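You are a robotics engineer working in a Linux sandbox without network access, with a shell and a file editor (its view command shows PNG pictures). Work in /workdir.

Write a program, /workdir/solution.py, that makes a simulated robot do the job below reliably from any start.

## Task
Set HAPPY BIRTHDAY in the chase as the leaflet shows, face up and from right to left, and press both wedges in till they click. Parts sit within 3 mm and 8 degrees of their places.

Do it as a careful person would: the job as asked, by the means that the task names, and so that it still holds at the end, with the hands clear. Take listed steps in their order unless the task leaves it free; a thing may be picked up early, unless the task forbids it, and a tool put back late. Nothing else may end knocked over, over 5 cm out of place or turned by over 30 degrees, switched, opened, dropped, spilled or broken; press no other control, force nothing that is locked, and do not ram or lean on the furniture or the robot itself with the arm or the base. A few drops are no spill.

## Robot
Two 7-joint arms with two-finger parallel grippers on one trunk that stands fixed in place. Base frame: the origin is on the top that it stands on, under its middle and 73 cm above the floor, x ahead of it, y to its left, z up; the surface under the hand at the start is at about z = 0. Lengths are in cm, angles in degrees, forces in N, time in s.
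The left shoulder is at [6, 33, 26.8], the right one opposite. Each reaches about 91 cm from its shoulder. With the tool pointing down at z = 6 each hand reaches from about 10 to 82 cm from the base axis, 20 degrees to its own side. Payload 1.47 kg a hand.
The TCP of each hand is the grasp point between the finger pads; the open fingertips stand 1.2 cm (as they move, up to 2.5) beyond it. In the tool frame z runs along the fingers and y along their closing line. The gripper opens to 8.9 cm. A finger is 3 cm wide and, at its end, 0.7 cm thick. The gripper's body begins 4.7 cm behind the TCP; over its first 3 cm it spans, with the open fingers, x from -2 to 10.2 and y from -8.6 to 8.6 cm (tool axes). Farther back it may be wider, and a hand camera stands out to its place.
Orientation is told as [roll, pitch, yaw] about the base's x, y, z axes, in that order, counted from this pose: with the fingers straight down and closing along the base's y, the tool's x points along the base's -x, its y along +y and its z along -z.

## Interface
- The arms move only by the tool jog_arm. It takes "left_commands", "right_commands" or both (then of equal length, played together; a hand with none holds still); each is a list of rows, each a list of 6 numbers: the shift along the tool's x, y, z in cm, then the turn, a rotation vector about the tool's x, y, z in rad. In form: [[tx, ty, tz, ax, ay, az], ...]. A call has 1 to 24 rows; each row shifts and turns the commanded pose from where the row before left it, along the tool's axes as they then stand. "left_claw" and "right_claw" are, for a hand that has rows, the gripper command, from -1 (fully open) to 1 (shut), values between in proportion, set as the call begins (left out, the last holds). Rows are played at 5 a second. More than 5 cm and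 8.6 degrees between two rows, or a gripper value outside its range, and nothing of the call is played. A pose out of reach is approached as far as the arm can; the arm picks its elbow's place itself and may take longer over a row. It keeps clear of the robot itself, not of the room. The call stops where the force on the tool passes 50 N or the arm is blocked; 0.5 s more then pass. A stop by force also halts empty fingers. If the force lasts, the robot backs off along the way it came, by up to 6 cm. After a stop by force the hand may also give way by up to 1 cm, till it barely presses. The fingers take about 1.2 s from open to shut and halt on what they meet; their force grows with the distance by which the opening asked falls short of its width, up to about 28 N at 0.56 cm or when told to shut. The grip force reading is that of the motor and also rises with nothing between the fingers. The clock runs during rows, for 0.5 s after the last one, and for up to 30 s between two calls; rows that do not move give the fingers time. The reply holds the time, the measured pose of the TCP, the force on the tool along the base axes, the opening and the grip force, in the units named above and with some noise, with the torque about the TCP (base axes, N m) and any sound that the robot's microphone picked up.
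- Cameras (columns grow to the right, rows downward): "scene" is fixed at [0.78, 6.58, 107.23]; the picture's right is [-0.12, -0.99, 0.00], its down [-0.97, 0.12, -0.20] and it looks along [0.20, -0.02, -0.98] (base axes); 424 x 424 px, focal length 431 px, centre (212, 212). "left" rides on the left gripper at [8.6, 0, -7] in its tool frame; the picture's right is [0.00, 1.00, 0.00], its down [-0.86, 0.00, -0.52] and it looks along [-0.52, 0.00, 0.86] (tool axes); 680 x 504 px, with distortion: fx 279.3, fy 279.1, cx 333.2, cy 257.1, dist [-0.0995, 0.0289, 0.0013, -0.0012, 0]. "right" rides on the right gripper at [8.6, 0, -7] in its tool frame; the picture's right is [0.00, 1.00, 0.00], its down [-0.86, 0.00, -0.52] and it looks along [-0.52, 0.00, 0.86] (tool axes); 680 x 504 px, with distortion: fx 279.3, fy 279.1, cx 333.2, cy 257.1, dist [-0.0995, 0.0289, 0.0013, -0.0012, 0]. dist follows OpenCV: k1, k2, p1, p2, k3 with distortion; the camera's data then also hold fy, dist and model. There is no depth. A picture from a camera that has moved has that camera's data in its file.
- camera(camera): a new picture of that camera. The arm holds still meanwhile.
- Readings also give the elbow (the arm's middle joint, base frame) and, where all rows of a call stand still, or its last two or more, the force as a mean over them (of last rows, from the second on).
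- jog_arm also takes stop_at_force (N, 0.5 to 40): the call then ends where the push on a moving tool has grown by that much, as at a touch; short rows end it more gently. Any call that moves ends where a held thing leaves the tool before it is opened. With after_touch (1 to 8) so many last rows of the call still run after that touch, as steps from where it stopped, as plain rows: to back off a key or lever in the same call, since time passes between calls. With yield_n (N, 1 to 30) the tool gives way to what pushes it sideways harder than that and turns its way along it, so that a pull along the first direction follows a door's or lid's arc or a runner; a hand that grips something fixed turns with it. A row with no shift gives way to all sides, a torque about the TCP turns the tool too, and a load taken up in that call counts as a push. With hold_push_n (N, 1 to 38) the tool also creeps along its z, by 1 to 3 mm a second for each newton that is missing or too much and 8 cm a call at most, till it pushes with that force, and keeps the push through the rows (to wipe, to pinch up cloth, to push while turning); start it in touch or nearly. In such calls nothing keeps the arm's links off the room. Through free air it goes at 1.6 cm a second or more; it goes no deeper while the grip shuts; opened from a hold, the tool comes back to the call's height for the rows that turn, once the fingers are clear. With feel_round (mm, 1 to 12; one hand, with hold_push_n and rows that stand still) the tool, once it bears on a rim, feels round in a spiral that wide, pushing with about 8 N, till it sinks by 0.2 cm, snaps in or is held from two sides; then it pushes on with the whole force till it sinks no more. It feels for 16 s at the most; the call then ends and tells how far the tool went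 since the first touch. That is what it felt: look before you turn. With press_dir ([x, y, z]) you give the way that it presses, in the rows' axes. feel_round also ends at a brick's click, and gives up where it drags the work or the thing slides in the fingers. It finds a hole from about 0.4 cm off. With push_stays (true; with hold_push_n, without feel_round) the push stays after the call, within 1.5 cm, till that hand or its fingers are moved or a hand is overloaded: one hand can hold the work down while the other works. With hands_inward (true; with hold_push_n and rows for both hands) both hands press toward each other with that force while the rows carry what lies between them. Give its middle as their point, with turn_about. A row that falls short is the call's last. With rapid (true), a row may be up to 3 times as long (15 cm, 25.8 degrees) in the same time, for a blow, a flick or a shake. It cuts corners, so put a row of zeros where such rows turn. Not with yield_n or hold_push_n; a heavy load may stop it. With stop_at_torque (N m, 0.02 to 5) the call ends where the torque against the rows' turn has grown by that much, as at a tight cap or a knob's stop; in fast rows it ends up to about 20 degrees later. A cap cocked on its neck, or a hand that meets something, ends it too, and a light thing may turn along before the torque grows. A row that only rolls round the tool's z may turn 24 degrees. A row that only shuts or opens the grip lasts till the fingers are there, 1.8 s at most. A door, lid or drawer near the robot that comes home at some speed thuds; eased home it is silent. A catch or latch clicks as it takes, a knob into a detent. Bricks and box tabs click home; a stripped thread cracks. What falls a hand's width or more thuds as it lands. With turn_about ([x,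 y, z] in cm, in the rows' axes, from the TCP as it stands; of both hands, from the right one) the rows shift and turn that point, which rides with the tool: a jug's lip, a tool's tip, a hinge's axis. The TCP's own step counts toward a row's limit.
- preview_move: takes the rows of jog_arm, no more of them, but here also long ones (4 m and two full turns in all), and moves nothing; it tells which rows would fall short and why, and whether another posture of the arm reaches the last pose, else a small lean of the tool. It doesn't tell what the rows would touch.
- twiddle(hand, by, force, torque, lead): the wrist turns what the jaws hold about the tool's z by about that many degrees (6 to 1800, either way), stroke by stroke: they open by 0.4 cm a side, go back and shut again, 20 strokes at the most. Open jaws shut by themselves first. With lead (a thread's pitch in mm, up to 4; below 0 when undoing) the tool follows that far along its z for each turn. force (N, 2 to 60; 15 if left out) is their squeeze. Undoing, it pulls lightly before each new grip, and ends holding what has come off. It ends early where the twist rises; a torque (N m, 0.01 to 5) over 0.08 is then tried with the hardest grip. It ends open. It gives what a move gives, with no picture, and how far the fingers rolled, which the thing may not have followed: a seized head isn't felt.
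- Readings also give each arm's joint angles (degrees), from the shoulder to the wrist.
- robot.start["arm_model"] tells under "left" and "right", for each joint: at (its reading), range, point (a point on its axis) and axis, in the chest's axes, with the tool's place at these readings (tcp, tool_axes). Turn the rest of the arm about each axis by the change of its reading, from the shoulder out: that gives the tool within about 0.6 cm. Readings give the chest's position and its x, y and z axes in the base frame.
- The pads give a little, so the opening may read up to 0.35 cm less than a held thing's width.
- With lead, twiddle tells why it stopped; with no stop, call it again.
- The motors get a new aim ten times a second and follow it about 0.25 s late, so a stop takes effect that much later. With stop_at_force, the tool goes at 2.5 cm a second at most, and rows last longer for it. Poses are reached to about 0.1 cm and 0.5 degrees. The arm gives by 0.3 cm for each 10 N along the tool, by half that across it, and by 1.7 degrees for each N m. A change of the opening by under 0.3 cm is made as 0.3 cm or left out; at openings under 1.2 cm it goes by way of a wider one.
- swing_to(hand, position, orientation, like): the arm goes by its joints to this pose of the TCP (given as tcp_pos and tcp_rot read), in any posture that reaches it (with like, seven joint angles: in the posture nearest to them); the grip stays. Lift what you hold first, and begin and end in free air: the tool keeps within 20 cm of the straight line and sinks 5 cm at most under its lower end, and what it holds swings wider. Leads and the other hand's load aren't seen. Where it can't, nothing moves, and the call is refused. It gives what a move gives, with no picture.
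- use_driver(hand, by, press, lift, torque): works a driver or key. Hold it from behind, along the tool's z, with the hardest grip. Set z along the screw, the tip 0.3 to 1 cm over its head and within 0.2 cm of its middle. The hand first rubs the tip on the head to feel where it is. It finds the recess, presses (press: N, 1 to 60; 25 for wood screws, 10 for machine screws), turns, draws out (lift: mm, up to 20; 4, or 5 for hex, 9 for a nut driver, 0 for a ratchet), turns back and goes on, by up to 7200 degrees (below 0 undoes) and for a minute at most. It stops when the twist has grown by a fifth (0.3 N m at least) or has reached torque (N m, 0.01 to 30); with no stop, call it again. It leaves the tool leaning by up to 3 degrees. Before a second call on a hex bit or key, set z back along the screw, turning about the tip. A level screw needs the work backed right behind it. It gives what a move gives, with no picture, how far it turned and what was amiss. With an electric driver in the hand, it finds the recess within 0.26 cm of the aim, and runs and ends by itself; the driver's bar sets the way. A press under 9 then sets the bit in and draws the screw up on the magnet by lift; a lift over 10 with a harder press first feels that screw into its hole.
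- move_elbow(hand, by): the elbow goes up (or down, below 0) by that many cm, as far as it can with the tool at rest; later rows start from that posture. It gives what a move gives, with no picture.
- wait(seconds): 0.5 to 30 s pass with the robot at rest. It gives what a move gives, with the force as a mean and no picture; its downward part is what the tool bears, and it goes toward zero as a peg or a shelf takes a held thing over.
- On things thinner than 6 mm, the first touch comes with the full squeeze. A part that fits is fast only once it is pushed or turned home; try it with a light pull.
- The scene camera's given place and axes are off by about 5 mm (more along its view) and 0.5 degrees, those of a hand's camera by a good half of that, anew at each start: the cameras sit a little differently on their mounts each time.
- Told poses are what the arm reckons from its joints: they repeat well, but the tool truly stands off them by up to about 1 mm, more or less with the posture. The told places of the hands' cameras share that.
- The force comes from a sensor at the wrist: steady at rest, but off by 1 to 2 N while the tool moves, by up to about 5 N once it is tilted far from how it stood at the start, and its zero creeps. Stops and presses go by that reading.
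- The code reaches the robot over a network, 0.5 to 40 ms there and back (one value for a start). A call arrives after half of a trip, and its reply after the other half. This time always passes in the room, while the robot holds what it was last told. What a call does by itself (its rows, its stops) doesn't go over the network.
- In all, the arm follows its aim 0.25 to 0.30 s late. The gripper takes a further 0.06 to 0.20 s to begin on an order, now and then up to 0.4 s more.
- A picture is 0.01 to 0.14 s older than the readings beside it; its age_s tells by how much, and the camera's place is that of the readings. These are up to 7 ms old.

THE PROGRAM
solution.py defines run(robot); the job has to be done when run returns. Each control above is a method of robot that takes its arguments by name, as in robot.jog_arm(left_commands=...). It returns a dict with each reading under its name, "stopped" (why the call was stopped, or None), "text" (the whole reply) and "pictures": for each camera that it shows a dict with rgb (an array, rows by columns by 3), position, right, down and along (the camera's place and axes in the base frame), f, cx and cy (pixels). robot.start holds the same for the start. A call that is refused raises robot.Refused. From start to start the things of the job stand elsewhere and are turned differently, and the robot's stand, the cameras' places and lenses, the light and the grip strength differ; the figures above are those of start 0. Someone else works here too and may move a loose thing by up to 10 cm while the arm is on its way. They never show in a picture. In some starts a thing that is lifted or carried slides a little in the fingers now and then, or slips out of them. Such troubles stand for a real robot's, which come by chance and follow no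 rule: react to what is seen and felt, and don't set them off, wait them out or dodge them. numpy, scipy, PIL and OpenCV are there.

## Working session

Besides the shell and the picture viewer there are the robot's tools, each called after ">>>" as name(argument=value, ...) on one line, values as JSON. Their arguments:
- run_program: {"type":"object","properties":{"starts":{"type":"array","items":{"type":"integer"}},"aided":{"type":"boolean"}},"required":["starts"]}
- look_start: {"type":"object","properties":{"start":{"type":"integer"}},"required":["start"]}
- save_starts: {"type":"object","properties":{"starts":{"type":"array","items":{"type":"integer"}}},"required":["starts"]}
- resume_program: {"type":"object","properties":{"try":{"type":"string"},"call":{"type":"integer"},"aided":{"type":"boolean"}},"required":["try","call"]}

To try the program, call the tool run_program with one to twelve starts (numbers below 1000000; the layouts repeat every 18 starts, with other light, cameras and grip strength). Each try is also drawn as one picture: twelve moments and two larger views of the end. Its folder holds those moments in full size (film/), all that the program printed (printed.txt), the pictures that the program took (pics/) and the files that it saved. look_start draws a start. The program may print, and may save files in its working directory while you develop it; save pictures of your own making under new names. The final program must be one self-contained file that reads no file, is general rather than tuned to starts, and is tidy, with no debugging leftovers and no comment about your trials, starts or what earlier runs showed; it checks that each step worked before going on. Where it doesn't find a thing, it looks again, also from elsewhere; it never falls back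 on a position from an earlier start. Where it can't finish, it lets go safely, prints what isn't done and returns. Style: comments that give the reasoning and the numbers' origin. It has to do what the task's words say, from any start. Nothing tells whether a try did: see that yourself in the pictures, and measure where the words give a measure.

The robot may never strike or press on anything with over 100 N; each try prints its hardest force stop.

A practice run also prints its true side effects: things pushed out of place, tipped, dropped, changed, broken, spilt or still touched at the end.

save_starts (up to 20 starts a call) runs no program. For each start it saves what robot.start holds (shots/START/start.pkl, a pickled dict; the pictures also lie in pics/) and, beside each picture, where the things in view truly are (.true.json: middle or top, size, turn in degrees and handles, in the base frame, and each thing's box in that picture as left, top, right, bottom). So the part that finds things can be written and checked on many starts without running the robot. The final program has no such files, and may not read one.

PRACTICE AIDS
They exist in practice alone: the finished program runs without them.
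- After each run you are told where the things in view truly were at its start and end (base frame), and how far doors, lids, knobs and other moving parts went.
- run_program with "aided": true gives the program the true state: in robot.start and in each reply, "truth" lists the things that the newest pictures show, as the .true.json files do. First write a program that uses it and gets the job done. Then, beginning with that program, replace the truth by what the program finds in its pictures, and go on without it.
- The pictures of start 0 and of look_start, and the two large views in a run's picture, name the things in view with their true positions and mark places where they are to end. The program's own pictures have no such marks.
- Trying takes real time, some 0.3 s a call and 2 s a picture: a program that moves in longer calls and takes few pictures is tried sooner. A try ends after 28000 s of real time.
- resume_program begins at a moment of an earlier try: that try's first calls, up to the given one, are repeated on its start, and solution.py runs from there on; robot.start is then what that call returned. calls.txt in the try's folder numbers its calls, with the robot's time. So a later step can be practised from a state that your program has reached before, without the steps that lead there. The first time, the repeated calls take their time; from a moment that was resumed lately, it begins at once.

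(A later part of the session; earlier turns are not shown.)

```bash
cd /workdir; cat parts/33_fit.py parts/35_shapes.py parts/40_room.py parts/45_find.py parts/46_spots.py
```

```text
# ---------------------------------------------------------------- fitting shapes to pictures

class Shape:
    """A thing's edges as a row of points, and the boxes (low and high corner) that fill it.

    An edge is (start, end) or (start, end, side): the latter shows only from that side.
    """

    def __init__(self, edges, solids, spacing=0.2):
        rows = []
        for a, b, *side in edges:
            a, b = np.array(a, float), np.array(b, float)
            n = max(1, round(np.linalg.norm(b - a) / spacing))
            rows += [(a + (b - a) * (k + 0.5) / n, unit(b - a), side[0] if side else np.zeros(3))
                     for k in range(n)]
        self.points, self.tangents, self.sides = np.array(rows).transpose(1, 0, 2)
        self.solids = np.array(solids, float)
        self.low, self.high = self.solids[:, 0].min(0), self.solids[:, 1].max(0)
        self.corners = box_corners(self.low, self.high)

    def boxes(self, pose):
        return [Box.spanning(pose, low, high) for low, high in self.solids]

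    def visible(self, pose, view, others=()):
        points, eye = pose(self.points), view.camera.p
        seen = view.shows(points) & (((pose.local(eye) - self.points) * self.sides).sum(1) >= 0)
        for box in (*self.boxes(pose), *others):
            seen[seen] = ~box.hides(points[seen], eye)
        return seen


def loop(corners):
    return list(zip(corners, np.roll(corners, -1, 0)))


def rectangle(x0, x1, y0, y1, z):
    return np.array([(x0, y0, z), (x1, y0, z), (x1, y1, z), (x0, y1, z)], float)


def prism(outline, along):
    """The edges of an outline drawn out along a vector."""
    outline = np.array(outline, float)
    return loop(outline) + loop(outline + along) + list(zip(outline, outline + along))


def find_edges(view, points, tangents, reach):
    """Looks across each edge point, reach pixels either way, for the nearest clear edge.

    Gives its offset in pixels, its clearness (0 to 1), and the pixels that the point moves
    across its edge for each cm along x, y and z.
    """
    pixels = view.project(points)
    moves = np.stack([view.project(points + 0.01 * axis) - pixels for axis in np.eye(3)], 1) / 0.01
    along = unit((tangents[:, :, None] * moves).sum(1) + 1e-9)
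    across = along[:, ::-1] * (1, -1)
    steps = np.arange(-reach - 1.5, reach + 1.6, 0.5)
    line = pixels[:, None] + steps[:, None] * across[:, None]
    profile = sum(view.read(view.rgb, line + k * along[:, None]) for k in (-1, 0, 1)) / 3
    contrast = np.linalg.norm(profile[:, 4:] - profile[:, :-4], axis=2)
    contrast /= profile.mean((1, 2))[:, None] + 20
    before, here, after = contrast[:, :-2], contrast[:, 1:-1], contrast[:, 2:]
    steps = steps[3:-3]
    # Only a peak is an edge; the root keeps a faint edge nearby from losing to a strong one.
    merit = ((here >= before) & (here >= after)) * np.sqrt(here) * np.exp(-0.5 * (steps / reach) ** 2)
    best = np.arange(len(points)), merit.argmax(1)
    bend = np.minimum(before[best] - 2 * here[best] + after[best], -1e-6)
    offset = steps[best[1]] + np.clip(0.25 * (before[best] - after[best]) / bend, -0.5, 0.5)
    # The grain alone makes contrasts of up to about 0.04.
    clearness = np.clip((here[best] - 0.04) / 0.12, 0, 1) * (merit[best] > 0)
    return offset, clearness, (moves * across[:, None]).sum(2)


def fit(shape, pose, views, play, others=(), reach=3.0, axes=np.eye(3)):
    """Moves the shape until its edges lie on those in the pictures.

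    play is how far the given pose may be off: along the axes in cm, and about them in degrees.
    Gives the pose and the share of the visible edges that the pictures bear out.
    """
    first, support, both = pose, 0.0, np.kron(np.eye(2), axes)
    stiffness = both / np.square(play) @ both.T
    reaches = [reach * 0.7 ** k for k in range(9) if reach * 0.7 ** k > 1.5] + [1.5, 1.5, 1.5]
    for reach in reaches:
        found = []
        for view in views:
            seen = shape.visible(pose, view, others)
            if seen.sum() >= 12:
                points = pose(shape.points[seen])
                offset, clearness, moves = find_edges(view, points, shape.tangents[seen] @ pose.R.T, reach)
                found.append(np.c_[offset, clearness, moves, np.radians(np.cross(points - pose.p, moves))])
        if not found:
            return first, 0.0
        found = np.concatenate(found)
        offset, clearness, J = found[:, 0], found[:, 1], found[:, 2:]
        gone, d = np.r_[pose.p - first.p, rotvec(pose.R @ first.R.T)], np.zeros(6)
        for _ in range(4):
            weight = clearness / (1 + ((offset - J @ d) / (0.4 * reach)) ** 2)
            weighted = J.T * weight / (0.6 * reach) ** 2
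            d = np.linalg.solve(weighted @ J + stiffness, weighted @ offset - stiffness @ gone)
        pose, support = Pose(pose.p + d[:3], spin(d[3:]) @ pose.R), weight.mean()
    return pose, support


# ---------------------------------------------------------------- the things of the job
# All sizes were measured in close pictures. A part's origin is the middle of the face that it
# stands on in the chase, and its axes are then the chase's: x to the right as seen from the
# FRONT label, y to the back, z up.

BODY, TYPE_HIGH, ROW_DEPTH = 2.15, 2.3, 2.6     # a block without and with its raised sign
RIM, BAR_HIGH = 0.9, 1.4                        # above the chase's floor
BED = np.array([8.42, 3.51])                    # half of the chase's inside
FLOOR = 1.1                                     # the chase's floor above the mat


def stroke(x0, x1, y0, y1, slant=0.0):
    return [(x0, y0), (x1, y0), (x1 + slant, y1), (x0 + slant, y1)]


def bowl(left, y0, y1):
    """A letter's round part, from its stem to the left: 0.42 thick there, 0.36 above and below."""
    t, high = np.linspace(-np.pi / 2, np.pi / 2, 13), (y1 - y0) / 2
    wide = min(high + 0.2, 1.1)
    outer, inner = ([(0.3, y0 + dy), *np.c_[left + wide - (wide - dx) * np.cos(t),
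                                            y0 + high + (high - dy) * np.sin(t)], (0.3, y1 - dy)]
                    for dx, dy in ((0, 0), (0.42, 0.36)))
    return outer + inner[::-1]


def head(x0, x1):
    return stroke(x0, x1, 0.75, 1.1)


def foot(x0, x1):
    return stroke(x0, x1, -1.1, -0.75)


def stem(x, top=1.1):
    return stroke(x - 0.21, x + 0.21, -1.1, top)


# The signs as they show from above, that is mirrored.
SIGNS = {
    "A": [stroke(-0.82, -0.4, -1.1, 1.1, 0.68), stroke(0.4, 0.82, -1.1, 1.1, -0.66), head(0, 0.47),
          stroke(-0.4, 0.4, -0.48, -0.15), foot(-0.86, -0.17), foot(0.17, 0.86)],
    "B": [stem(0.43), head(0.3, 0.86), foot(0.3, 0.86), bowl(-0.79, -0.14, 1.1), bowl(-0.86, -1.1, 0.2)],
    "D": [stem(0.47), head(0.3, 0.86), foot(0.3, 0.86), bowl(-0.86, -1.1, 1.1)],
    "H": [stem(-0.51), stem(0.51), stroke(-0.5, 0.5, -0.16, 0.19), head(-0.86, -0.15),
          head(0.15, 0.86), foot(-0.86, -0.15), foot(0.15, 0.86)],
    "I": [stem(0), head(-0.49, 0.49), foot(-0.49, 0.49)],
    "P": [stem(0.41), head(0.3, 0.86), foot(-0.1, 0.86), bowl(-0.86, -0.35, 1.1)],
    "R": [stem(0.44), head(0.3, 0.86), foot(0.05, 0.86), bowl(-0.74, -0.28, 1.1),
          stroke(-0.86, -0.44, -1.1, 0, 0.58), foot(-0.86, -0.38)],
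    "T": [stem(0), head(-0.86, 0.86), foot(-0.49, 0.49), stroke(-0.86, -0.5, 0.36, 1),
          stroke(0.5, 0.86, 0.36, 1)],
    "Y": [stem(0, 0), foot(-0.49, 0.49), head(-0.9, -0.1), head(0.1, 0.9),
          stroke(-0.22, 0.2, -0.18, 0.9, -0.58), stroke(-0.2, 0.22, -0.18, 0.9, 0.58)],
    "star": [[(radius * np.cos(k * np.pi / 8), radius * np.sin(k * np.pi / 8))
              for k, radius in enumerate((1.18, 0.53) * 8)]]}
WIDTH = {sign: {"I": 1.3, "star": 2.65}.get(sign, 2.0) for sign in SIGNS}


def drawn(sign):
    """A block's face at 100 cells a cm, 1 where the sign is; the first index runs along x."""
    half = np.array([WIDTH[sign], ROW_DEPTH]) / 2
    face = np.zeros(np.rint(200 * half).astype(int), np.uint8)
    for outline in SIGNS[sign]:
        cv2.fillPoly(face, [np.rint((outline + half) * 100 - 0.5).astype(np.int32)[:, ::-1]], 1)
    return face


def block_shape(width, sign=None):
    x, y = width / 2, ROW_DEPTH / 2
    edges = prism(rectangle(-x, x, -y, y, 0), (0, 0, BODY))
    outlines = cv2.findContours(drawn(sign), cv2.RETR_LIST, cv2.CHAIN_APPROX_NONE)[0] if sign else ()
    for outline in outlines:
        corners = (cv2.approxPolyDP(outline, 2, True)[:, 0, ::-1] + 0.5) / 100 - (x, y)
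        for a, b in loop(corners):
            if np.linalg.norm(b - a) > 0.17:
                # The sign's walls are dark too, so on the near side it seems to end at their foot.
                out = np.cross((*(b - a), 0), EZ)
                edges += [((*a, BODY), (*b, BODY), out), ((*a, TYPE_HIGH), (*b, TYPE_HIGH), -out)]
    return Shape(edges, [((-x, -y, 0), (x, y, BODY))])


def chase_shape():
    (x, y), notch = BED, 0.85
    end = np.array([(x, -y), (x, -notch), (9.22, -notch), (9.22, notch), (x, notch), (x, y)])
    edges = prism(np.c_[np.r_[end, -end], np.zeros(12)], (0, 0, RIM))
    edges += prism(rectangle(-10.4, 10.4, -5.09, 5.09, -FLOOR), (0, 0, FLOOR + RIM))
    edges += loop(rectangle(-4.02, 4.02, -4.85, -3.79, RIM))
    solids = [((-10.4, -5.09, -FLOOR), (10.4, 5.09, 0))]
    for sx, sy in itertools.product((1, -1), repeat=2):
        solids += [np.sort(np.array(pair) * (sx, sy, 1), 0) for pair in (
            ((-1, y, -1), (10.4, 5.09, RIM)), ((x, notch, -1), (10.4, 5.09, RIM)),
            ((9.22, -1, -1), (10.4, 5.09, RIM)))]
    return Shape(edges, solids, 0.3)


def wedge_shape(long=0.65, tip=0.41):
    """Both broad faces are chamfered toward the tip; the bend between them doesn't show."""
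    side = [(x, -1.25, z) for x, z in ((tip, 0), (0.7, long), (0.7, 3.4), (-0.7, 3.4), (-0.7, long), (-tip, 0))]
    edges = [(a, b) for a, b in prism(side, (0, 2.5, 0)) if not a[2] == b[2] == long]
    return Shape(edges, [((-0.7, -1.25, long), (0.7, 1.25, 3.4)), ((-tip, -1.25, 0), (tip, 1.25, 3.4))], 0.15)


SHAPES = {sign: block_shape(WIDTH[sign], sign) for sign in SIGNS}
PLAIN = {"narrow block": 1.3, "block": 2.0, "wide block": 2.6}      # blocks whose sign isn't known
SHAPES.update({kind: block_shape(width) for kind, width in PLAIN.items()})
SHAPES["wedge"] = wedge_shape()
SHAPES["bar"] = Shape(prism(rectangle(-9.15, 9.15, -0.8, 0.8, 0), (0, 0, BAR_HIGH)),
                      [((-9.15, -0.8, 0), (9.15, 0.8, BAR_HIGH))])
SHAPES["chase"] = chase_shape()


# ---------------------------------------------------------------- the room

MAT_TOP = 0.9                           # measured by touch; the table is z = 0
MAT_HALF = np.array([15.0, 37.0])


def furniture(mat):
    """The mat and what stands round it, measured in pictures and with about 1 cm to spare."""
    leaflet = mat @ Pose((MAT_HALF[0] + 1.6, 0, 0), turn(EY, -51))
    return [Box.spanning(mat, (*-MAT_HALF, -5), (*MAT_HALF, MAT_TOP)),
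            Box.spanning(leaflet, (0, -23, -25), (32, 23, 0)),
            Box.spanning(mat, (-5.7, -62, 0), (23, -MAT_HALF[1] - 2.0, 10)),    # the two bins
            Box.spanning(mat, (-4.4, MAT_HALF[1] + 3.2, 0), (21, 62, 10)),
            Box.spanning(mat, (-150, -150, 0), (150, -61, 200)),                # the two walls
            Box.spanning(mat, (37, -150, 0), (150, 150, 200))]


# The mast of the scene camera between the arms, and the plate that it stands on.
MAST = [Box.spanning(Pose(), (-8, -4.8, 0), (4.8, 4.8, 110)),
        Box.spanning(Pose(), (-8, -3, 10), (9.5, 3, 15))]


@functools.cache
def finger_points(gap):
    """Points on both fingers (tool frame, as balls of no size), closer together than any part is thin."""
    half, tip = gap / 2, fingertip(gap)
    plate = itertools.product(np.linspace(-1.55, 1.55, 5), (half, half + 0.72), tip - np.arange(4))
    rib = itertools.product((-1, 0, 1), (half + 1.35,), (tip - 0.85, tip - 2, tip - 3.2))
    points = np.pad([*plate, *rib], ((0, 0), (0, 1)))
    return np.r_[points, points * (1, -1, 1, 1)]


@functools.cache
def hand_balls(gap):
    """Balls (x, y, z, radius) round the linkage, the gripper's body, the camera and the wrist."""
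    half, tip = gap / 2, fingertip(gap)
    side = np.array([(0, half + 0.9, tip - 4.4, 1.3), (0, half + 2.6, tip - 5.8, 1.3),
                     (0, min(half + 4, 7.4), tip - 7, 1.3), (0, 2.5, -6.8, 3.0), (0, 1.5, -11, 3.7)])
    middle = [(0, 0, -6.8, 3.0), (-3.9, 0, -9.8, 2.3), (9.3, 0, -8.1, 2.1), (6, 0, -10.5, 1.0),
              (0, 0, -16, 4.4), (0, 0, -20.5, 4.2), (0, 0, -25, 4.2)]
    return np.r_[side, side * (1, -1, 1, 1), middle]


def arm_balls(chain, q):
    """Balls round the upper arm and the forearm, for rows of joint angles."""
    joints = chain.forward(q)[0]
    balls = [np.c_[joints[:, a] + share * (joints[:, b] - joints[:, a]), np.full(len(q), radius)]
             for a, b, share, radius in ((1, 3, 0.35, 9), (1, 3, 0.7, 8), (3, 4, 0, 10), (3, 4, 0.3, 9),
                                         (3, 4, 0.55, 7), (3, 4, 0.8, 7), (3, 4, 1, 7))]
    return np.stack(balls, 1)


def placed(pose, balls):
    return np.c_[pose(balls[:, :3]), balls[:, 3]]


def clearance(balls, boxes):
    """The least distance from the boxes and the table, for each row of balls."""
    least = balls[..., 2] - balls[..., 3]
    for box in boxes:
        least = np.minimum(least, box.distance(balls[..., :3]) - balls[..., 3])
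    return least.min(-1)


def column(x, y, foot, radius, height):
    """Points round an upright column with a wider flange at its foot."""
    ring = np.array([turn(EZ, angle)[:, 0] for angle in range(0, 360, 30)])
    return np.r_[(x, y, 0) + foot * ring, (x, y, 1.5) + foot * ring, (x, y, height) + radius * ring]


# ---------------------------------------------------------------- finding things

# Features are differences of logarithms, so that a colour cast only adds a constant to them.
def greenness(rgb):
    return np.log(rgb + 8) @ (-1.0, 1.0, 0.0)


MAT_GREEN = 0.15        # each camera's red is scaled so that the mat has this greenness


def greyness(rgb):
    """The chase against both the green mat and the wooden table."""
    return np.log(rgb + 8) @ (0.3, -1.3, 1.0)


def redness(rgb):
    """What is redder than the table, that is the brown bar and the wedges."""
    return np.clip(-0.18 - greenness(rgb), 0, 0.15)


def inkiness(rgb):
    """A sign against its wood. The signs are glossy, so their lack of yellow counts as well."""
    return rgb @ (0.0, -1.0, 0.6)


def patchwork(half, step, *patches):
    """A template of the given half size, painted with (x0, x1, y0, y1, value) in turn."""
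    xs, ys = (np.arange(-round(h / step), round(h / step) + 1) * step for h in half)
    template = np.zeros((len(xs), len(ys)), np.float32)
    for x0, x1, y0, y1, value in patches:
        cover = np.outer(np.clip(np.minimum(xs - x0, x1 - xs) / step + 0.5, 0, 1),
                         np.clip(np.minimum(ys - y0, y1 - ys) / step + 0.5, 0, 1))
        template += cover * (value - template)
    return template


def match(views, feature, plane, templates, step, slack, yaws):
    """Slides the templates over a plane, up to slack cm from its origin and turned by the yaws.

    Gives (correlation, name, pose) for each template and yaw, the best first.
    """
    size = np.max([template.shape for template in templates.values()], 0) + 2 * round(slack / step)
    n = int(np.hypot(*size) / 2) + 1
    points = plane(plane_grid(*[np.arange(-n, n + 1) * step] * 2))
    samples = [view.sample(points) for view in views]
    count = sum(seen.astype(int) for _, seen in samples)
    if not count.any():
        return []
    values = sum(feature(rgb) * seen for rgb, seen in samples) / np.maximum(count, 1)
    values = np.where(count, values - np.median(values[count > 0]), 0).astype(np.float32)
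    # A faint chequer keeps blank stretches from correlating by chance.
    floor = 0.25 * values[count > 0].std() * (np.indices(size).sum(0) % 2).astype(np.float32)
    found = []
    for yaw in yaws:
        R = turn(EZ, yaw)
        to_values = np.c_[R[:2, :2], n - R[:2, :2] @ (size - 1) / 2][::-1][:, [1, 0, 2]]
        patch = floor + cv2.warpAffine(values, to_values, (int(size[1]), int(size[0])),
                                       flags=cv2.INTER_LINEAR | cv2.WARP_INVERSE_MAP)
        for name, template in templates.items():
            scores = cv2.matchTemplate(patch, template, cv2.TM_CCOEFF_NORMED)
            _, score, _, (j, i) = cv2.minMaxLoc(scores)
            x, y = ((i, j) - (np.array(scores.shape) - 1) / 2) * step
            found.append((score, name, plane @ Pose(R @ (x, y, 0), R)))
    return sorted(found, key=lambda one: -one[0])


def find_mat(views, near, slack, yaws):
    (x, y), step = MAT_HALF, 0.2 if slack < 5 else 0.5
    template = patchwork(MAT_HALF + 2, step, (-99, 99, -99, 99, -1), (-x, x, -y, y, 1),
                         (2 - x, x - 2, 2 - y, y - 2, 0.2))
    found = match(views, greenness, near.shifted(MAT_TOP * EZ), {"mat": template}, step, slack, yaws)
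    return found[0][2].shifted(-MAT_TOP * EZ)


def find_chase(views, near, slack, yaws):
    """A rough pose from its grey rim; the yellow label tells the front."""
    step = 0.2 if slack < 5 else 0.4
    template = patchwork((11.8, 6.5), step, (-99, 99, -99, 99, -1), (-10.4, 10.4, -5.09, 5.09, 1),
                         (-BED[0], BED[0], -BED[1], BED[1], 0), (-4.02, 4.02, -4.85, -3.79, -2.5))
    found = match(views, greyness, near.shifted(RIM * EZ), {"chase": template}, step, slack, yaws)
    return (found[0][2].shifted(-RIM * EZ), found[0][0]) if found else (near, 0.0)


def calibrate(views, chase, mount):
    """Sets the camera's offset on its mount from views all round the chase.

    Each picture alone tells where the chase is as seen from the camera; only the right offset
    makes them agree on one level chase at its known height. Gives the chase's pose, or None.
    """
    shape = SHAPES["chase"]

    def chase_at(x):
        return flat_pose(x[6], x[7], MAT_TOP + FLOOR, x[8])

    def misfit(x):
        off = [view.project(chase_at(x)(points), view.told.nudged(x[:6])) - pixels
               for view, points, pixels in sights]
        # The points of a picture err together, by the arm's own reckoning, so they count as
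        # rough (3 pixels). The mount is told to about 0.3 cm and 0.3 degrees.
        off = np.concatenate(off).ravel() / 3
        return np.r_[off / np.sqrt(np.hypot(1, off)), x[:6] / 0.3]

    x = np.r_[mount, chase.p[:2], bearing(chase.R[:, 0])]
    for reach in (4, 3, 2):
        sights = []
        for view in views:
            starts = [chase_at(x), find_chase([view], chase_at(x), 2, np.arange(-4, 5))[0]]
            pose, support = max((fit(shape, start, [view], (0.3, 0.3, 0.3, 0.4, 0.4, 0.6), reach=reach)
                                 for start in starts), key=lambda one: one[1])
            if support > 0.45:
                points = shape.points[shape.visible(pose, view)][::10]
                sights.append((view, points, view.project(pose(points))))
        if len(sights) < 3:
            return None
        x = least_squares(misfit, x).x
        mount[:] = x[:6]
    return chase_at(x)


def find_spots(views, mat, area, known):
    """Places in the area (x0, x1, y0, y1) where something lies that is none of the known solids.

    On the mat anything that isn't green counts. On the table the blocks have the wood's own
    colour, so there it is sharp edges that count. Gives (strength, point), the clearest first.
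    """
    step = 0.2
    xs, ys = np.arange(area[0], area[1], step), np.arange(area[2], area[3], step)
    points = plane_grid(xs, ys, MAT_TOP)
    beyond = (abs(mat.local(points)[..., :2]) - MAT_HALF).max(-1)
    total, count = np.zeros((2, len(xs), len(ys)), np.float32)
    for view in views:
        eye = view.camera.p
        rgb, seen = view.sample(points)
        hidden = cv2.dilate((~seen).astype(np.uint8), np.ones((5, 5)))
        for corners in known:
            # What a solid hides is the shadow that it would cast from the camera's place.
            rays = np.c_[corners[:, :2], np.minimum(corners[:, 2], 0.85 * eye[2])] - eye
            shadow = eye[:2] + rays[:, :2] * (MAT_TOP - eye[2]) / rays[:, 2:]
            cells = ((shadow - (xs[0], ys[0])) / step)[:, ::-1].astype(np.int32)
            cv2.fillConvexPoly(hidden, cv2.convexHull(cells), 1)
        green, on_mat = greenness(rgb), (beyond < -0.3) & (hidden == 0)
        odd = np.zeros(beyond.shape)
        if on_mat.any():
            odd += on_mat * np.clip((np.percentile(green[on_mat], 60) - green - 0.14) / 0.1, 0, 1)
        light = cv2.GaussianBlur(np.log(rgb.mean(2) + 8), (0, 0), 0.7)
        slope = np.hypot(*np.gradient(light, step))
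        odd += (beyond > 1.0) * np.clip((slope - 0.15) / 0.3, 0, 1)
        # Near, steep views tell more than far, slanting ones.
        weight = (hidden == 0) * (eye[2] / ((points - eye) ** 2).sum(2)) ** 2
        total, count = total + weight * odd, count + weight
    odd = ndimage.gaussian_filter(total / np.maximum(count, 1e-9), 0.8 / step)
    peaks = np.argwhere((odd == ndimage.maximum_filter(odd, round(2.2 / step))) & (odd > 0.1))
    return sorted(((odd[i, j], points[i, j]) for i, j in peaks), key=lambda spot: -spot[0])
```

```bash
cd /workdir; cat parts/47_recognise.py parts/48_astray.py
```

```text
class Thing:
    """A part where it was last seen. kind is a key of SHAPES."""

    def __init__(self, kind, pose, score=0.0):
        self.kind, self.shape, self.pose, self.score = kind, SHAPES[kind], pose, score
        self.examined = False           # seen from all sides
        # A star looks the same after a quarter turn; only the fingers can tell its width from its depth.
        self.gauged = kind != "star"

    @property
    def box(self):
        return Box.spanning(self.pose, self.shape.low, self.shape.high)

    @property
    def centre(self):
        return self.box.pose.p

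    @property
    def symmetries(self):
        """The turns that leave it as it was."""
        step = 90 if not self.gauged else 180 if self.kind in ("star", "H", "I", "bar", "wedge") else 360
        return [flat_pose(0, 0, 0, yaw) for yaw in range(0, 360, step)]

    def moved(self, frame):
        thing = copy.copy(self)
        thing.pose = frame @ self.pose
        return thing


SIGN_AT = (BODY + TYPE_HIGH) / 2
FACES = {sign: cv2.GaussianBlur(drawn(sign).astype(np.float32), (0, 0), 6)[5::10, 5::10].copy() for sign in SIGNS}
FREE = np.array([0.5, 0.5, 0.5, 8.0, 8.0, 8.0])             # how far a first guess may be off,
RESTING = np.array([0.5, 0.5, 0.002, .03, .03, 8.0])        # and one of a part that lies flat
# The six ways that a box can lie, as the turn from its place in the chase.
RESTS = [np.eye(3), turn(EY, 90), turn(EY, -90), turn(EX, 90), turn(EX, -90), turn(EX, 180)]


def ground(mat, point):
    return MAT_TOP if (abs(mat.local(point)[:2]) < MAT_HALF + 0.3).all() else 0.0


def along_sight(view, point, rise):
    """The shift that raises a point by so much and keeps it at its place in the picture."""
    way = view.camera.p - point
    return way * rise / way[2]


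def likeness(sign, pose, views):
    """How well the pictures of a block's face correlate with the sign."""
    face, scores = FACES[sign], []
    xs, ys = ((np.arange(n) - (n - 1) / 2) * 0.1 for n in face.shape)
    points = pose(plane_grid(xs, ys, SIGN_AT))
    for view in views:
        rgb, seen = view.sample(points)
        # Seen flatter than 20 degrees, a sign's own walls hide it.
        if seen.mean() > 0.6 and unit(view.camera.p - points[0, 0]) @ pose.R[:, 2] > 0.34:
            ink = inkiness(rgb[seen])
            scores.append(np.cov(ink, face[seen])[0, 1] / face[seen].std() / np.hypot(ink.std(), 0.06 * ink.mean()))
    return np.mean(scores) if scores else 0.0


def settled(kind, pose, views, mat, others):
    """A guess fitted to the pictures, and set down on the mat or the table. Gives pose, support."""
    shape = SHAPES[kind]
    pose, support = fit(shape, pose, views, FREE, others)
    corners = pose(shape.corners)
    middle, up = corners.mean(0), pose.R[:, abs(pose.R[2]).argmax()]
    tilt = swing(up * np.sign(up[2]), EZ)
    flat = np.linalg.norm(tilt) < 11        # on the mat's edge a block leans by 18 degrees or more
    if flat:
        pose = Pose(middle + spin(tilt) @ (pose.p - middle), spin(tilt) @ pose.R)
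        corners = pose(shape.corners)
    lowest = corners[corners[:, 2].argmin()]
    rise = ground(mat, middle if flat else lowest) - lowest[2]
    if abs(rise) > 1.2:
        return pose, 0.5 * support
    pose = pose.shifted(along_sight(views[0], middle, rise))
    return fit(shape, pose, views, RESTING if flat else (0.3, 0.3, 0.02, 4, 4, 4), others, reach=2)


def read_sign(views, planes, slack, yaws, mat, others):
    """The block whose sign lies on one of the planes and fits the pictures best."""
    found = []
    for plane in planes:
        view = max(views, key=lambda view: plane.local(view.camera.p)[2] / np.linalg.norm(view.camera.p - plane.p) ** 2)
        if unit(plane.local(view.camera.p))[2] > 0.4:
            found += match([view], inkiness, plane, FACES, 0.1, slack, yaws)
    found.sort(key=lambda one: -one[0])
    things = [Thing("I", planes[0])]
    # A plain I also fits parts of other letters, so the best guesses of several signs are tried.
    for sign in list(dict.fromkeys(sign for score, sign, _ in found if score > 0.45))[:4]:
        face = next(pose for _, name, pose in found if name == sign)
        # The star has eight points, so only the block's edges tell how it is turned.
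        for yaw in (0, 45) if sign == "star" else (0,):
            pose, support = settled(sign, face @ flat_pose(0, 0, -SIGN_AT, yaw), views, mat, others)
            things.append(Thing(sign, pose, 0.7 * likeness(sign, pose, views) + 0.3 * support))
    return max(things, key=lambda thing: thing.score)


def read_upright(views, point, mat, others):
    plane = Pose(point + along_sight(views[0], point, ground(mat, point) + SIGN_AT - point[2]))
    return read_sign(views, [plane], 1.6, range(0, 360, 10), mat, others)


def read_sides(views, box, mat, others):
    """The sign on any face of a block whose outline is known."""
    planes = [box.pose @ Pose(rest[:, 2] * box.half, rest) for rest in RESTS]
    return read_sign(views, planes, 0.6, [yaw + by for yaw in range(0, 360, 90) for by in (-5, 0, 5)], mat, others)


TOLL = 0.2          # about what an edge map holds at a place taken at random


def edge_maps(view):
    """For twelve directions: how near each pixel is to a sharp edge that runs that way."""
    down, right = np.gradient(cv2.GaussianBlur(np.log(view.rgb + 20), (0, 0), 1), axis=(0, 1))
    maps = []
    for angle in np.radians(np.arange(0, 180, 15)):
        c, s = np.cos(angle), np.sin(angle)
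        along, across = np.linalg.norm([c * right + s * down, c * down - s * right], axis=3).astype(np.float32)
        # Taking off the slope round about leaves nothing of a soft shadow.
        sharp = np.clip((across - 1.5 * along - cv2.GaussianBlur(across, (0, 0), 4)) / 0.015, 0, 1)
        maps.append(cv2.GaussianBlur(cv2.dilate(sharp * view.open, np.ones((3, 3))), (0, 0), 1.5))
    return np.array(maps)


def lying_poses(kind, point, mat):
    """All the ways, 15 degrees apart, that a part can lie about a point."""
    local = mat.local(point)
    beyond = abs(local[:2]) - MAT_HALF
    stands = [(np.eye(3), level) for level, can in ((0.0, beyond.max() > -1), (MAT_TOP, beyond.max() < 1.5)) if can]
    if -1 < beyond.max() < 3:
        # What has slid half off the mat leans away from it, by 18 to 32 degrees.
        out = mat.R[:, beyond.argmax()] * np.sign(local[beyond.argmax()])
        stands.append((turn(np.cross(EZ, out), 24), 0.0))
    shape = SHAPES[kind]
    for rest, yaw, (tilt, level) in itertools.product(RESTS, range(0, 180, 15), stands):
        if kind == "wedge" or rest[2].sum() > 0:        # a box looks the same upside down
            R = tilt @ turn(EZ, yaw) @ rest
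            pose = Pose(point - R @ (shape.low + shape.high) / 2, R)
            yield pose.shifted(EZ * (level - pose(shape.corners)[:, 2].min()))


def edge_points(shape, pose, view, others, every):
    """Some of a shape's visible edge points, and the edge map that each of them belongs in."""
    seen = np.flatnonzero(shape.visible(pose, view, others))[::every]
    points = pose(shape.points[seen])
    way = bearing(view.project(points + 0.01 * shape.tangents[seen] @ pose.R.T) - view.project(points))
    return points, np.rint(way / 15).astype(int) % 12


def cells(view, points):
    """The rows and columns of the pixels at which points are seen."""
    pixels = np.clip(np.rint(view.project(points)).astype(int), 0, np.subtract(view.open.shape[::-1], 1))
    return pixels[..., 1], pixels[..., 0]


def votes(shape, pose, shifts, views, maps, others):
    """For each shift of the pose, how well the shape's edges lie on those in the pictures."""
    score = np.zeros(len(shifts))
    for view, edges in zip(views, maps):
        points, ways = edge_points(shape, pose, view, others, 3)
        # A sum, less a toll for each point: a shape too small can't win by fitting a part.
        score += (edges[(ways, *cells(view, points + shifts[:, None]))] - TOLL).sum(1)
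    return score


def find_outline(views, point, kinds, mat, others):
    """The part within 2 cm of a point, however it lies, by its edges in views from several sides."""
    maps = [edge_maps(view) for view in views]
    shifts = plane_grid(*[np.arange(-2, 2.1, 0.25)] * 2).reshape(-1, 3)
    guesses = []
    for kind in kinds:
        for pose in lying_poses(kind, point, mat):
            score = votes(SHAPES[kind], pose, shifts, views, maps, others)
            guesses.append((score.max(), kind, pose.shifted(shifts[score.argmax()])))
    guesses.sort(key=lambda guess: -guess[0])
    things = [Thing(kind, *settled(kind, pose, views, mat, others)) for _, kind, pose in guesses[:8]]
    return max(things, key=lambda thing: (thing.score - 0.15) * len(thing.shape.points))


# Against the mat's 0.15 in greenness, wood has -0.2, the bar -0.35 and a wedge -0.7.
RED = {"wedge": -0.36, "bar": -0.1}
END_FOR_END = Pose((0, 0, 3.4), turn(EX, 180))


def is_red(kind, pose, views):
    """From 0 to 1: whether a part has its colour. Half of it may be white with gloss."""
    shape, view = SHAPES[kind], views[0]
    middle = (shape.low + shape.high) / 2
    rgb, seen = view.sample(pose(middle + np.r_[0.3 * (shape.corners - middle), 0.7 * (shape.corners - middle)]))
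    return min(1.0, 2 * np.mean(seen & (greenness(rgb) < RED[kind])))


def read_wedge(views, point, mat, others):
    rgb, seen = views[0].sample(point + plane_grid(*[np.arange(-1.5, 1.6, 0.25)] * 2))
    if np.mean(seen & (greenness(rgb) < RED["wedge"])) < 0.3:
        return Thing("wedge", Pose(point))
    wedge = find_outline(views, point, ["wedge"], mat, others)
    # The chamfers are all that tells its ends apart.
    ends = [settled("wedge", wedge.pose @ end, views, mat, others) for end in (Pose(), END_FOR_END)]
    pose, support = max(ends, key=lambda end: end[1])
    return Thing("wedge", pose, support * is_red("wedge", pose, views))


def find_bar(views, near, slack, yaws, mat, others):
    step = 0.15 if slack < 5 else 0.3
    template = patchwork((10.2, 1.9), step, (-9.2, 9.2, -0.9, 0.9, 1))
    guesses, things = [near], []
    for _, _, pose in match(views, redness, near.shifted(0.9 * EZ), {"bar": template}, step, slack, yaws):
        if len(guesses) < 3 or min(np.linalg.norm(pose.p - guess.p) for guess in guesses) > 3:
            guesses.append(pose)
    for pose in guesses[:7]:
        pose = pose.shifted(EZ * (ground(mat, pose.p) - pose.p[2]))
        seeing = sorted(views, key=lambda view: np.linalg.norm(view.camera.p - pose.p) + 99 * ~view.shows(pose.p))
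        pose, support = fit(SHAPES["bar"], pose, seeing[:3], RESTING, others, reach=4)
        things.append(Thing("bar", pose, support * is_red("bar", pose, seeing)))
    return max(things, key=lambda thing: thing.score)


# ---------------------------------------------------------------- a part that fell on the chase

def strangeness(view, ground_points, warm_solids):
    """1 where wood or red shows in place of the grey chase or the green mat, and -0.5 where
    these show, for no part can be there."""
    warm = np.clip((-0.04 - greenness(view.rgb)) / 0.08, 0, 1)
    cool = np.zeros(warm.shape, np.float32)
    view.paint(cool, ground_points, 1)
    for corners in warm_solids:
        view.paint(cool, corners, 0)
    return (view.open * (warm * cool - 0.5 * (1 - warm))).astype(np.float32)


def all_turns():
    """Turns of a box, about 15 degrees apart: its z axis on a spiral over half the sphere."""
    for k, yaw in itertools.product(range(92), range(0, 180, 15)):
        yield turn(EZ, 137.5 * k) @ turn(EY, np.degrees(np.arccos(1 - k / 91))) @ turn(EZ, yaw - 137.5 * k)


def find_astray(views, kind, chase, mat, known):
    """The part that lies in or on the chase beside the known ones, in any pose, or None."""
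    frame, shape = Thing("chase", chase), SHAPES[kind]
    around = mat(plane_grid(np.arange(-14.5, 15), np.arange(-36.5, 37), MAT_TOP)).reshape(-1, 3)
    around = np.r_[around[frame.box.distance(around) < 7], frame.box.corners()]
    marks = [chase(rectangle(-4.2, 4.2, -5, -3.6, RIM)), chase(rectangle(-BED[0], -6.8, -BED[1], BED[1], 0))]
    strange = [strangeness(view, around, marks + [thing.box.corners(0.2) for thing in known]) for view in views]
    solids = frame.shape.boxes(chase) + [thing.box for thing in known]

    def depth(points):
        return -np.min([box.distance(points) for box in solids], 0)

    # The middle of a part shows as strange from all sides that see it.
    middles = chase(np.mgrid[-11.5:11.6:0.3, -6.3:6.4:0.3, 0.6:3.9:0.3].reshape(3, -1).T)
    middles = middles[depth(middles) < -0.55]
    blobs = [cv2.GaussianBlur(image, (0, 0), 8) for image in strange]
    merit = sum(blob[cells(view, middles)] for view, blob in zip(views, blobs))
    log("  astray merit", round(float(merit.max()), 2), chase.local(middles[merit.argmax()]))
    if merit.max() < 0.3:
        return None
    middle = middles[merit.argmax()]
    solids = [box for box in solids if box.distance(middle) < 4]

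    maps = [edge_maps(view) for view in views]
    for view, edges in zip(views, maps):
        for thing in (frame, *known):           # their edges speak neither for nor against
            points, ways = edge_points(thing.shape, thing.pose, view, solids, 1)
            for way, row, column in zip(ways, *cells(view, points)):
                edges[way, max(0, row - 2):row + 3, max(0, column - 2):column + 3] = TOLL
    shifts = np.mgrid[(slice(-0.9, 1, 0.3),) * 3].reshape(3, -1).T
    centre = (shape.low + shape.high) / 2
    inside = centre + 0.75 * (shape.corners - centre)
    guesses = []
    for R in all_turns():
        pose = Pose(middle - chase.R @ R @ centre, chase.R @ R)
        points = pose(inside) + shifts[:, None]
        free = depth(points).max(1) < 0.1
        if free.any():
            score = votes(shape, pose, shifts[free], views, maps, solids)
            score += sum(image[cells(view, points[free])].sum(1) for view, image in zip(views, strange))
            guesses.append((score.max(), pose.shifted(shifts[free][score.argmax()])))
    guesses.sort(key=lambda guess: -guess[0])
    things = [Thing(kind, *fit(shape, pose, views, FREE, solids, reach=4)) for _, pose in guesses[:12]]
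    return max(things, key=lambda thing: thing.score - depth(thing.pose(shape.points)).max(), default=None)
```

```bash
cd /workdir; cat parts/50_hand.py
```

```text
# ---------------------------------------------------------------- moving one hand

class Trouble(Exception):
    """A step did not work; the caller tries it another way or gives up safely."""


class Dropped(Trouble):
    """A part has left the fingers; thing is where it was last held."""

    def __init__(self, thing):
        super().__init__(f"the {thing.kind} slipped out of the fingers")
        self.thing = thing


class ChaseMoved(Trouble):
    """The chase has to be found again."""


ROOMY = (2.0, 1.5, 1.5)         # the clearances (see room_at) that a swing has to keep


def lifted(pose, height):
    """Raised as steeply as the open fingers can slide along a part."""
    return pose.shifted(height * unit(EZ - pose.R[:, 1] * pose.R[2, 1]))


class Hand:
    """One arm with its gripper and camera. world holds the readings and the obstacles."""

    def __init__(self, world, name):
        self.world, self.robot, self.name = world, world.robot, name
        start = self.robot.start
        chest = Pose(start["chest position"], np.array(start["chest axes"]).T)
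        self.chain = Chain(start["arm_model"][name], chest)
        self.aim = self.pose            # the commanded pose, which rows start from
        self.mount = np.zeros(6)        # the camera's offset from its told place
        self.gain = np.ones(3)          # takes the colour cast out of its pictures
        self.held = None                # the Thing in its fingers, posed in the tool frame
        self.other = None
        # It waits high over its own side, from where its camera sees the whole table.
        waiting = Pose(self.chain.shoulder * (1, 0.9, 0) + (22, 0, 48), tool_axes(180, 20))
        self.waiting = self.postures([waiting])[0][0]

    def reading(self, key):
        return self.world.readings[f"{self.name}_{key}"]

    @property
    def pose(self):
        angles = Rotation.from_euler("xyz", self.reading("tcp_rot"), degrees=True)
        return Pose(self.reading("tcp_pos"), angles.as_matrix() @ DOWN)

    @property
    def joints(self):
        return np.array(self.reading("joint angles"), float)

    @property
    def gap(self):
        return round(float(self.reading("finger_gap")), 2)

    @property
    def force(self):
        return np.array(self.reading("ft_force"), float)

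    @property
    def parked(self):
        return abs(self.joints - self.waiting).max() < 10

    def note(self, reply):
        self.world.readings = reply
        self.world.clicks += any(word in reply.get("heard", "") for word in ("snap", "click"))
        if self.held and (self.gap < 0.8 or "left the tool" in (reply["stopped"] or "")):
            lost, self.held, self.aim = self.held, None, self.pose
            raise Dropped(lost.moved(self.pose))

    def look(self):
        picture = self.robot.camera(camera=self.name)["pictures"][self.name]
        # The pads give, so on a held part they stand wider than the opening reads.
        return View(picture, self.gap + 0.25 * bool(self.held), self.mount, self.gain)

    def poses_at(self, q):
        return [Pose(p, R) for p, R in zip(*self.chain.forward(np.atleast_2d(q))[2:])]

    # ---- planning

    def room_for(self, poses, q, gaps, boxes, other_at=None):
        """Clearance in cm of the fingers, and of the rest of the arm, at each pose."""
        other_at = self.other.waiting if other_at is None else other_at
        fingers, hand = (np.array([placed(pose, balls(gap)) for pose, gap in zip(poses, gaps)])
                         for balls in (finger_points, hand_balls))
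        mine = np.concatenate([hand, arm_balls(self.chain, q)], 1)
        theirs = np.r_[placed(self.other.poses_at(other_at)[0], hand_balls(self.other.gap)),
                       arm_balls(self.other.chain, other_at[None])[0], [(*self.other.chain.shoulder, 7.5)]]
        apart = np.linalg.norm(mine[:, :, None, :3] - theirs[:, :3], axis=3) - mine[:, :, None, 3] - theirs[:, 3]
        rest = np.minimum(clearance(mine, boxes), apart.min((1, 2)))
        # Both arms stand on columns of 4.5 cm radius; the robot itself keeps 2 to 3 cm off them.
        both = np.concatenate([fingers, hand], 1)
        for shoulder in (self.chain.shoulder, self.other.chain.shoulder):
            off = both[..., :3] - shoulder
            off[..., 2] = np.maximum(off[..., 2], 0)
            rest = np.minimum(rest, (np.linalg.norm(off, axis=2) - both[..., 3]).min(1) - 7.0)
        return clearance(fingers, boxes), rest

    def postures(self, poses, swivels=(0, 25, -25, 50, -50), judge=None):
        """Joint angles for each pose, with the elbow as upright as may be, and a cost: 0 for an
        easy posture, infinite where there is none. judge(indices, angles) adds to the cost."""
        best, cost = np.zeros((len(poses), 7)), np.full(len(poses), np.inf)
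        for swivel in swivels:
            todo = np.flatnonzero(cost > 0.5 + abs(swivel) / 50)
            if not len(todo):
                break
            q, margin = self.chain.inverse([poses[i] for i in todo], swivel)
            price = abs(swivel) / 50 + np.maximum(0, 14 - margin) / 8
            # An almost straight elbow can't follow small corrections.
            able = (margin > 4) & (q[:, 3] > 28)
            price[~able] = np.inf
            if judge and able.any():
                price[able] += judge(todo[able], q[able])
            better = price < cost[todo]
            best[todo[better]], cost[todo[better]] = q[better], price[better]
        return best, cost

    # ---- straight moves

    def rows(self, path, step):
        rows, at = [], self.aim
        for goal in path:
            d, start = at.offset_to(goal), at
            # Just under the limits of 5 cm and 8.6 degrees a row.
            n = int(max(1, np.ceil(np.linalg.norm(d[:3]) / step), np.ceil(np.linalg.norm(d[3:]) / 8.4)))
            for k in range(1, n + 1):
                there = start.nudged(d * k / n)
                row = at.offset_to(there)
                rows.append([*row[:3].tolist(), *np.radians(row[3:]).tolist()])
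                at = there
        return rows

    def can_follow(self, *path):
        rows = self.rows(path, 4.0)[:24]
        return "fall short" not in self.robot.preview_move(**{f"{self.name}_commands": rows})["text"]

    def move(self, *path, step=3.0, gap=None, rests=0, **options):
        """Straight lines through the poses, then rows at rest. Tells whether the robot stopped on the way."""
        rows, start = self.rows(path, step) + [[0.0] * 6] * rests, self.aim
        if gap is not None:
            options[f"{self.name}_claw"] = float(np.clip(1 - gap / 4.45, -1, 1))
        for i in range(0, len(rows), 24):
            self.note(self.robot.jog_arm(**{f"{self.name}_commands": rows[i:i + 24]}, **options))
            if self.world.readings["stopped"]:
                self.aim = self._stopped_on([start, *path])
                return True
        self._arrived(path[-1])
        return False

    def _stopped_on(self, path):
        """After a stop the commanded pose lies on the path, as far along as the tool got."""
        spots = [a.nudged(a.offset_to(b) * share) for a, b in zip(path, path[1:])
                 for share in np.linspace(0, 1, 200)]
        here = self.pose
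        spot = min(spots, key=lambda spot: np.linalg.norm(spot.p - here.p))
        off = spot.offset_to(here)
        on_line = "row's line" in self.world.readings["stopped"]
        return spot if on_line and np.linalg.norm(off[:3]) < 0.4 and np.linalg.norm(off[3:]) < 1 else here

    def _arrived(self, goal):
        off = goal.offset_to(self.pose)
        # Poses are met to 0.1 cm and 0.5 degrees; far more than that, and the arm fell short.
        self.aim = goal if np.linalg.norm(off[:3]) < 1.5 and np.linalg.norm(off[3:]) < 3 else self.pose

    def arrive(self, *path, **options):
        if self.move(*path, **options) or np.linalg.norm(self.pose.p - path[-1].p) > 0.5:
            raise Trouble(f"the {self.name} hand did not get where it was sent")

    def grip(self, gap):
        self.move(self.aim, gap=gap)

    # ---- long moves

    def swing(self, q, pose=None):
        pose = pose or self.poses_at(q)[0]
        angles = Rotation.from_matrix(pose.R @ DOWN).as_euler("xyz", degrees=True)
        try:
            self.note(self.robot.swing_to(hand=self.name, position=pose.p.tolist(),
                                          orientation=angles.tolist(), like=q.tolist()))
        except self.robot.Refused as refusal:
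            # A swing may stray only so far from the straight line; two halves stray less.
            if abs(q - self.joints).max() > 30:
                self.swing((q + self.joints) / 2)
                return self.swing(q, pose)
            # Rows may go closer to the robot's own body than swings.
            if self.can_follow(pose):
                return self.arrive(pose)
            raise Trouble(f"the {self.name} arm has no way there") from refusal
        # The call can return while the arm is still catching up.
        for _ in range(3):
            off = pose.offset_to(self.pose)
            if np.linalg.norm(off[:3]) > 0.15 or np.linalg.norm(off[3:]) > 0.6:
                self.note(self.robot.wait(seconds=0.5))
        self._arrived(pose)
        if self.aim is not pose:
            raise Trouble(f"the {self.name} arm was held up on its way")

    def room_at(self, q, boxes):
        """For rows of joint angles: the clearance of the fingers with their load, that of the rest
        of the arm, and the hand's height over all that may lie about unseen."""
        poses = self.poses_at(q)
        fingers, rest = self.room_for(poses, q, [self.gap] * len(q), boxes, self.other.joints)
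        balls = np.r_[finger_points(self.gap), hand_balls(self.gap)]
        if self.held:
            load = np.pad(self.held.box.corners(), ((0, 0), (0, 1)))
            fingers = np.minimum(fingers, clearance(np.array([placed(pose, load) for pose in poses]), boxes))
            balls = np.r_[balls, load]
        height = clearance(np.array([placed(pose, balls) for pose in poses]), ()) - (MAT_TOP + ROW_DEPTH)
        return np.c_[fingers, rest, height]

    def clear_swing(self, a, b, boxes):
        """Whether a swing between two postures keeps clear; it runs evenly in the joints."""
        room = self.room_at(np.linspace(a, b, 4 + int(abs(b - a)[:6].max() / 3 + abs(b - a)[6] / 15)), boxes)
        # The ends were checked by whoever chose them; the way between needs more room.
        return (room.min(0) > np.min([ROOMY, room[0] - 0.3, room[-1] - 0.3], 0)).all()

    def stations(self, q, boxes):
        """Roomy postures that a way to q may pass: beside both ends, and between them."""
        ends, up = np.array([self.joints, q]), -np.eye(7)[1]        # the second joint lifts the hand
        shifts = [(0, 0, 5), (0, 0, 12), (7, 0, 4), (13, 0, 9), (-6, 0, 6), (3, 8, 5), (3, -8, 5)]
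        beside = self.chain.inverse([pose.shifted(shift) for pose in self.poses_at(ends) for shift in shifts],
                                    seed=np.repeat(ends, len(shifts), 0))[0]
        chance = np.random.default_rng(0)
        astray = (ends.sum(0) + self.waiting) / 3 + np.linspace(5, 45, 30)[:, None] * chance.normal(size=(30, 7))
        between = [ends.mean(0) + lift * up for lift in (5, 10, 18)]
        found = np.r_[between, beside, ends + 14 * up, [self.waiting], astray]
        found = found[((found > self.chain.limits[:, 0] + 2) & (found < self.chain.limits[:, 1] - 2)).all(1)]
        return found[(self.room_at(found, boxes) > ROOMY).all(1)]

    def way_to(self, q):
        """The postures to pass on the shortest clear way, or None. Swings are checked only as needed."""
        boxes = self.world.obstacles()
        if self.clear_swing(self.joints, q, boxes):
            return []
        nodes = np.r_[[self.joints, q], self.stations(q, boxes)]
        # Each swing counts as 30 degrees more, so that few of them are made.
        length = (abs(nodes[:, None] - nodes) * (1, 1, 1, 1, 1, 1, 0.3)).max(2) + 30
        clear = functools.cache(lambda a, b: self.clear_swing(nodes[a], nodes[b], boxes))
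        for _ in range(150):
            before, way = dijkstra(length, indices=0, return_predecessors=True)[1], [1]
            if before[1] < 0:
                break
            while way[0]:
                way.insert(0, before[way[0]])
            blocked = next((leg for leg in zip(way, way[1:]) if not clear(*leg)), None)
            if blocked is None:
                return nodes[way[1:-1]]
            length[blocked] = 0
        return None

    def travel(self, q, pose=None):
        """Through free air to the posture q; the other arm gets out of the way first."""
        if pose is not None:
            self.other.park()
        # After a step that was broken off, the fingers may still be down among the parts.
        if self.room_at(self.joints[None], self.world.obstacles())[0, [0, 2]].min() < 0.5:
            self.move(lifted(self.pose, 3.0), step=1.0)
        for _ in range(3):
            way = self.way_to(q)
            if way is None:
                break
            for via in way:
                self.swing(via)
                if abs(self.joints - via).max() > 20:       # the robot chose a posture of its own
                    break
            else:
                return self.swing(q, pose)
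        raise Trouble(f"the {self.name} arm finds no clear way")

    def park(self):
        if not self.parked:
            self.travel(self.waiting)
```

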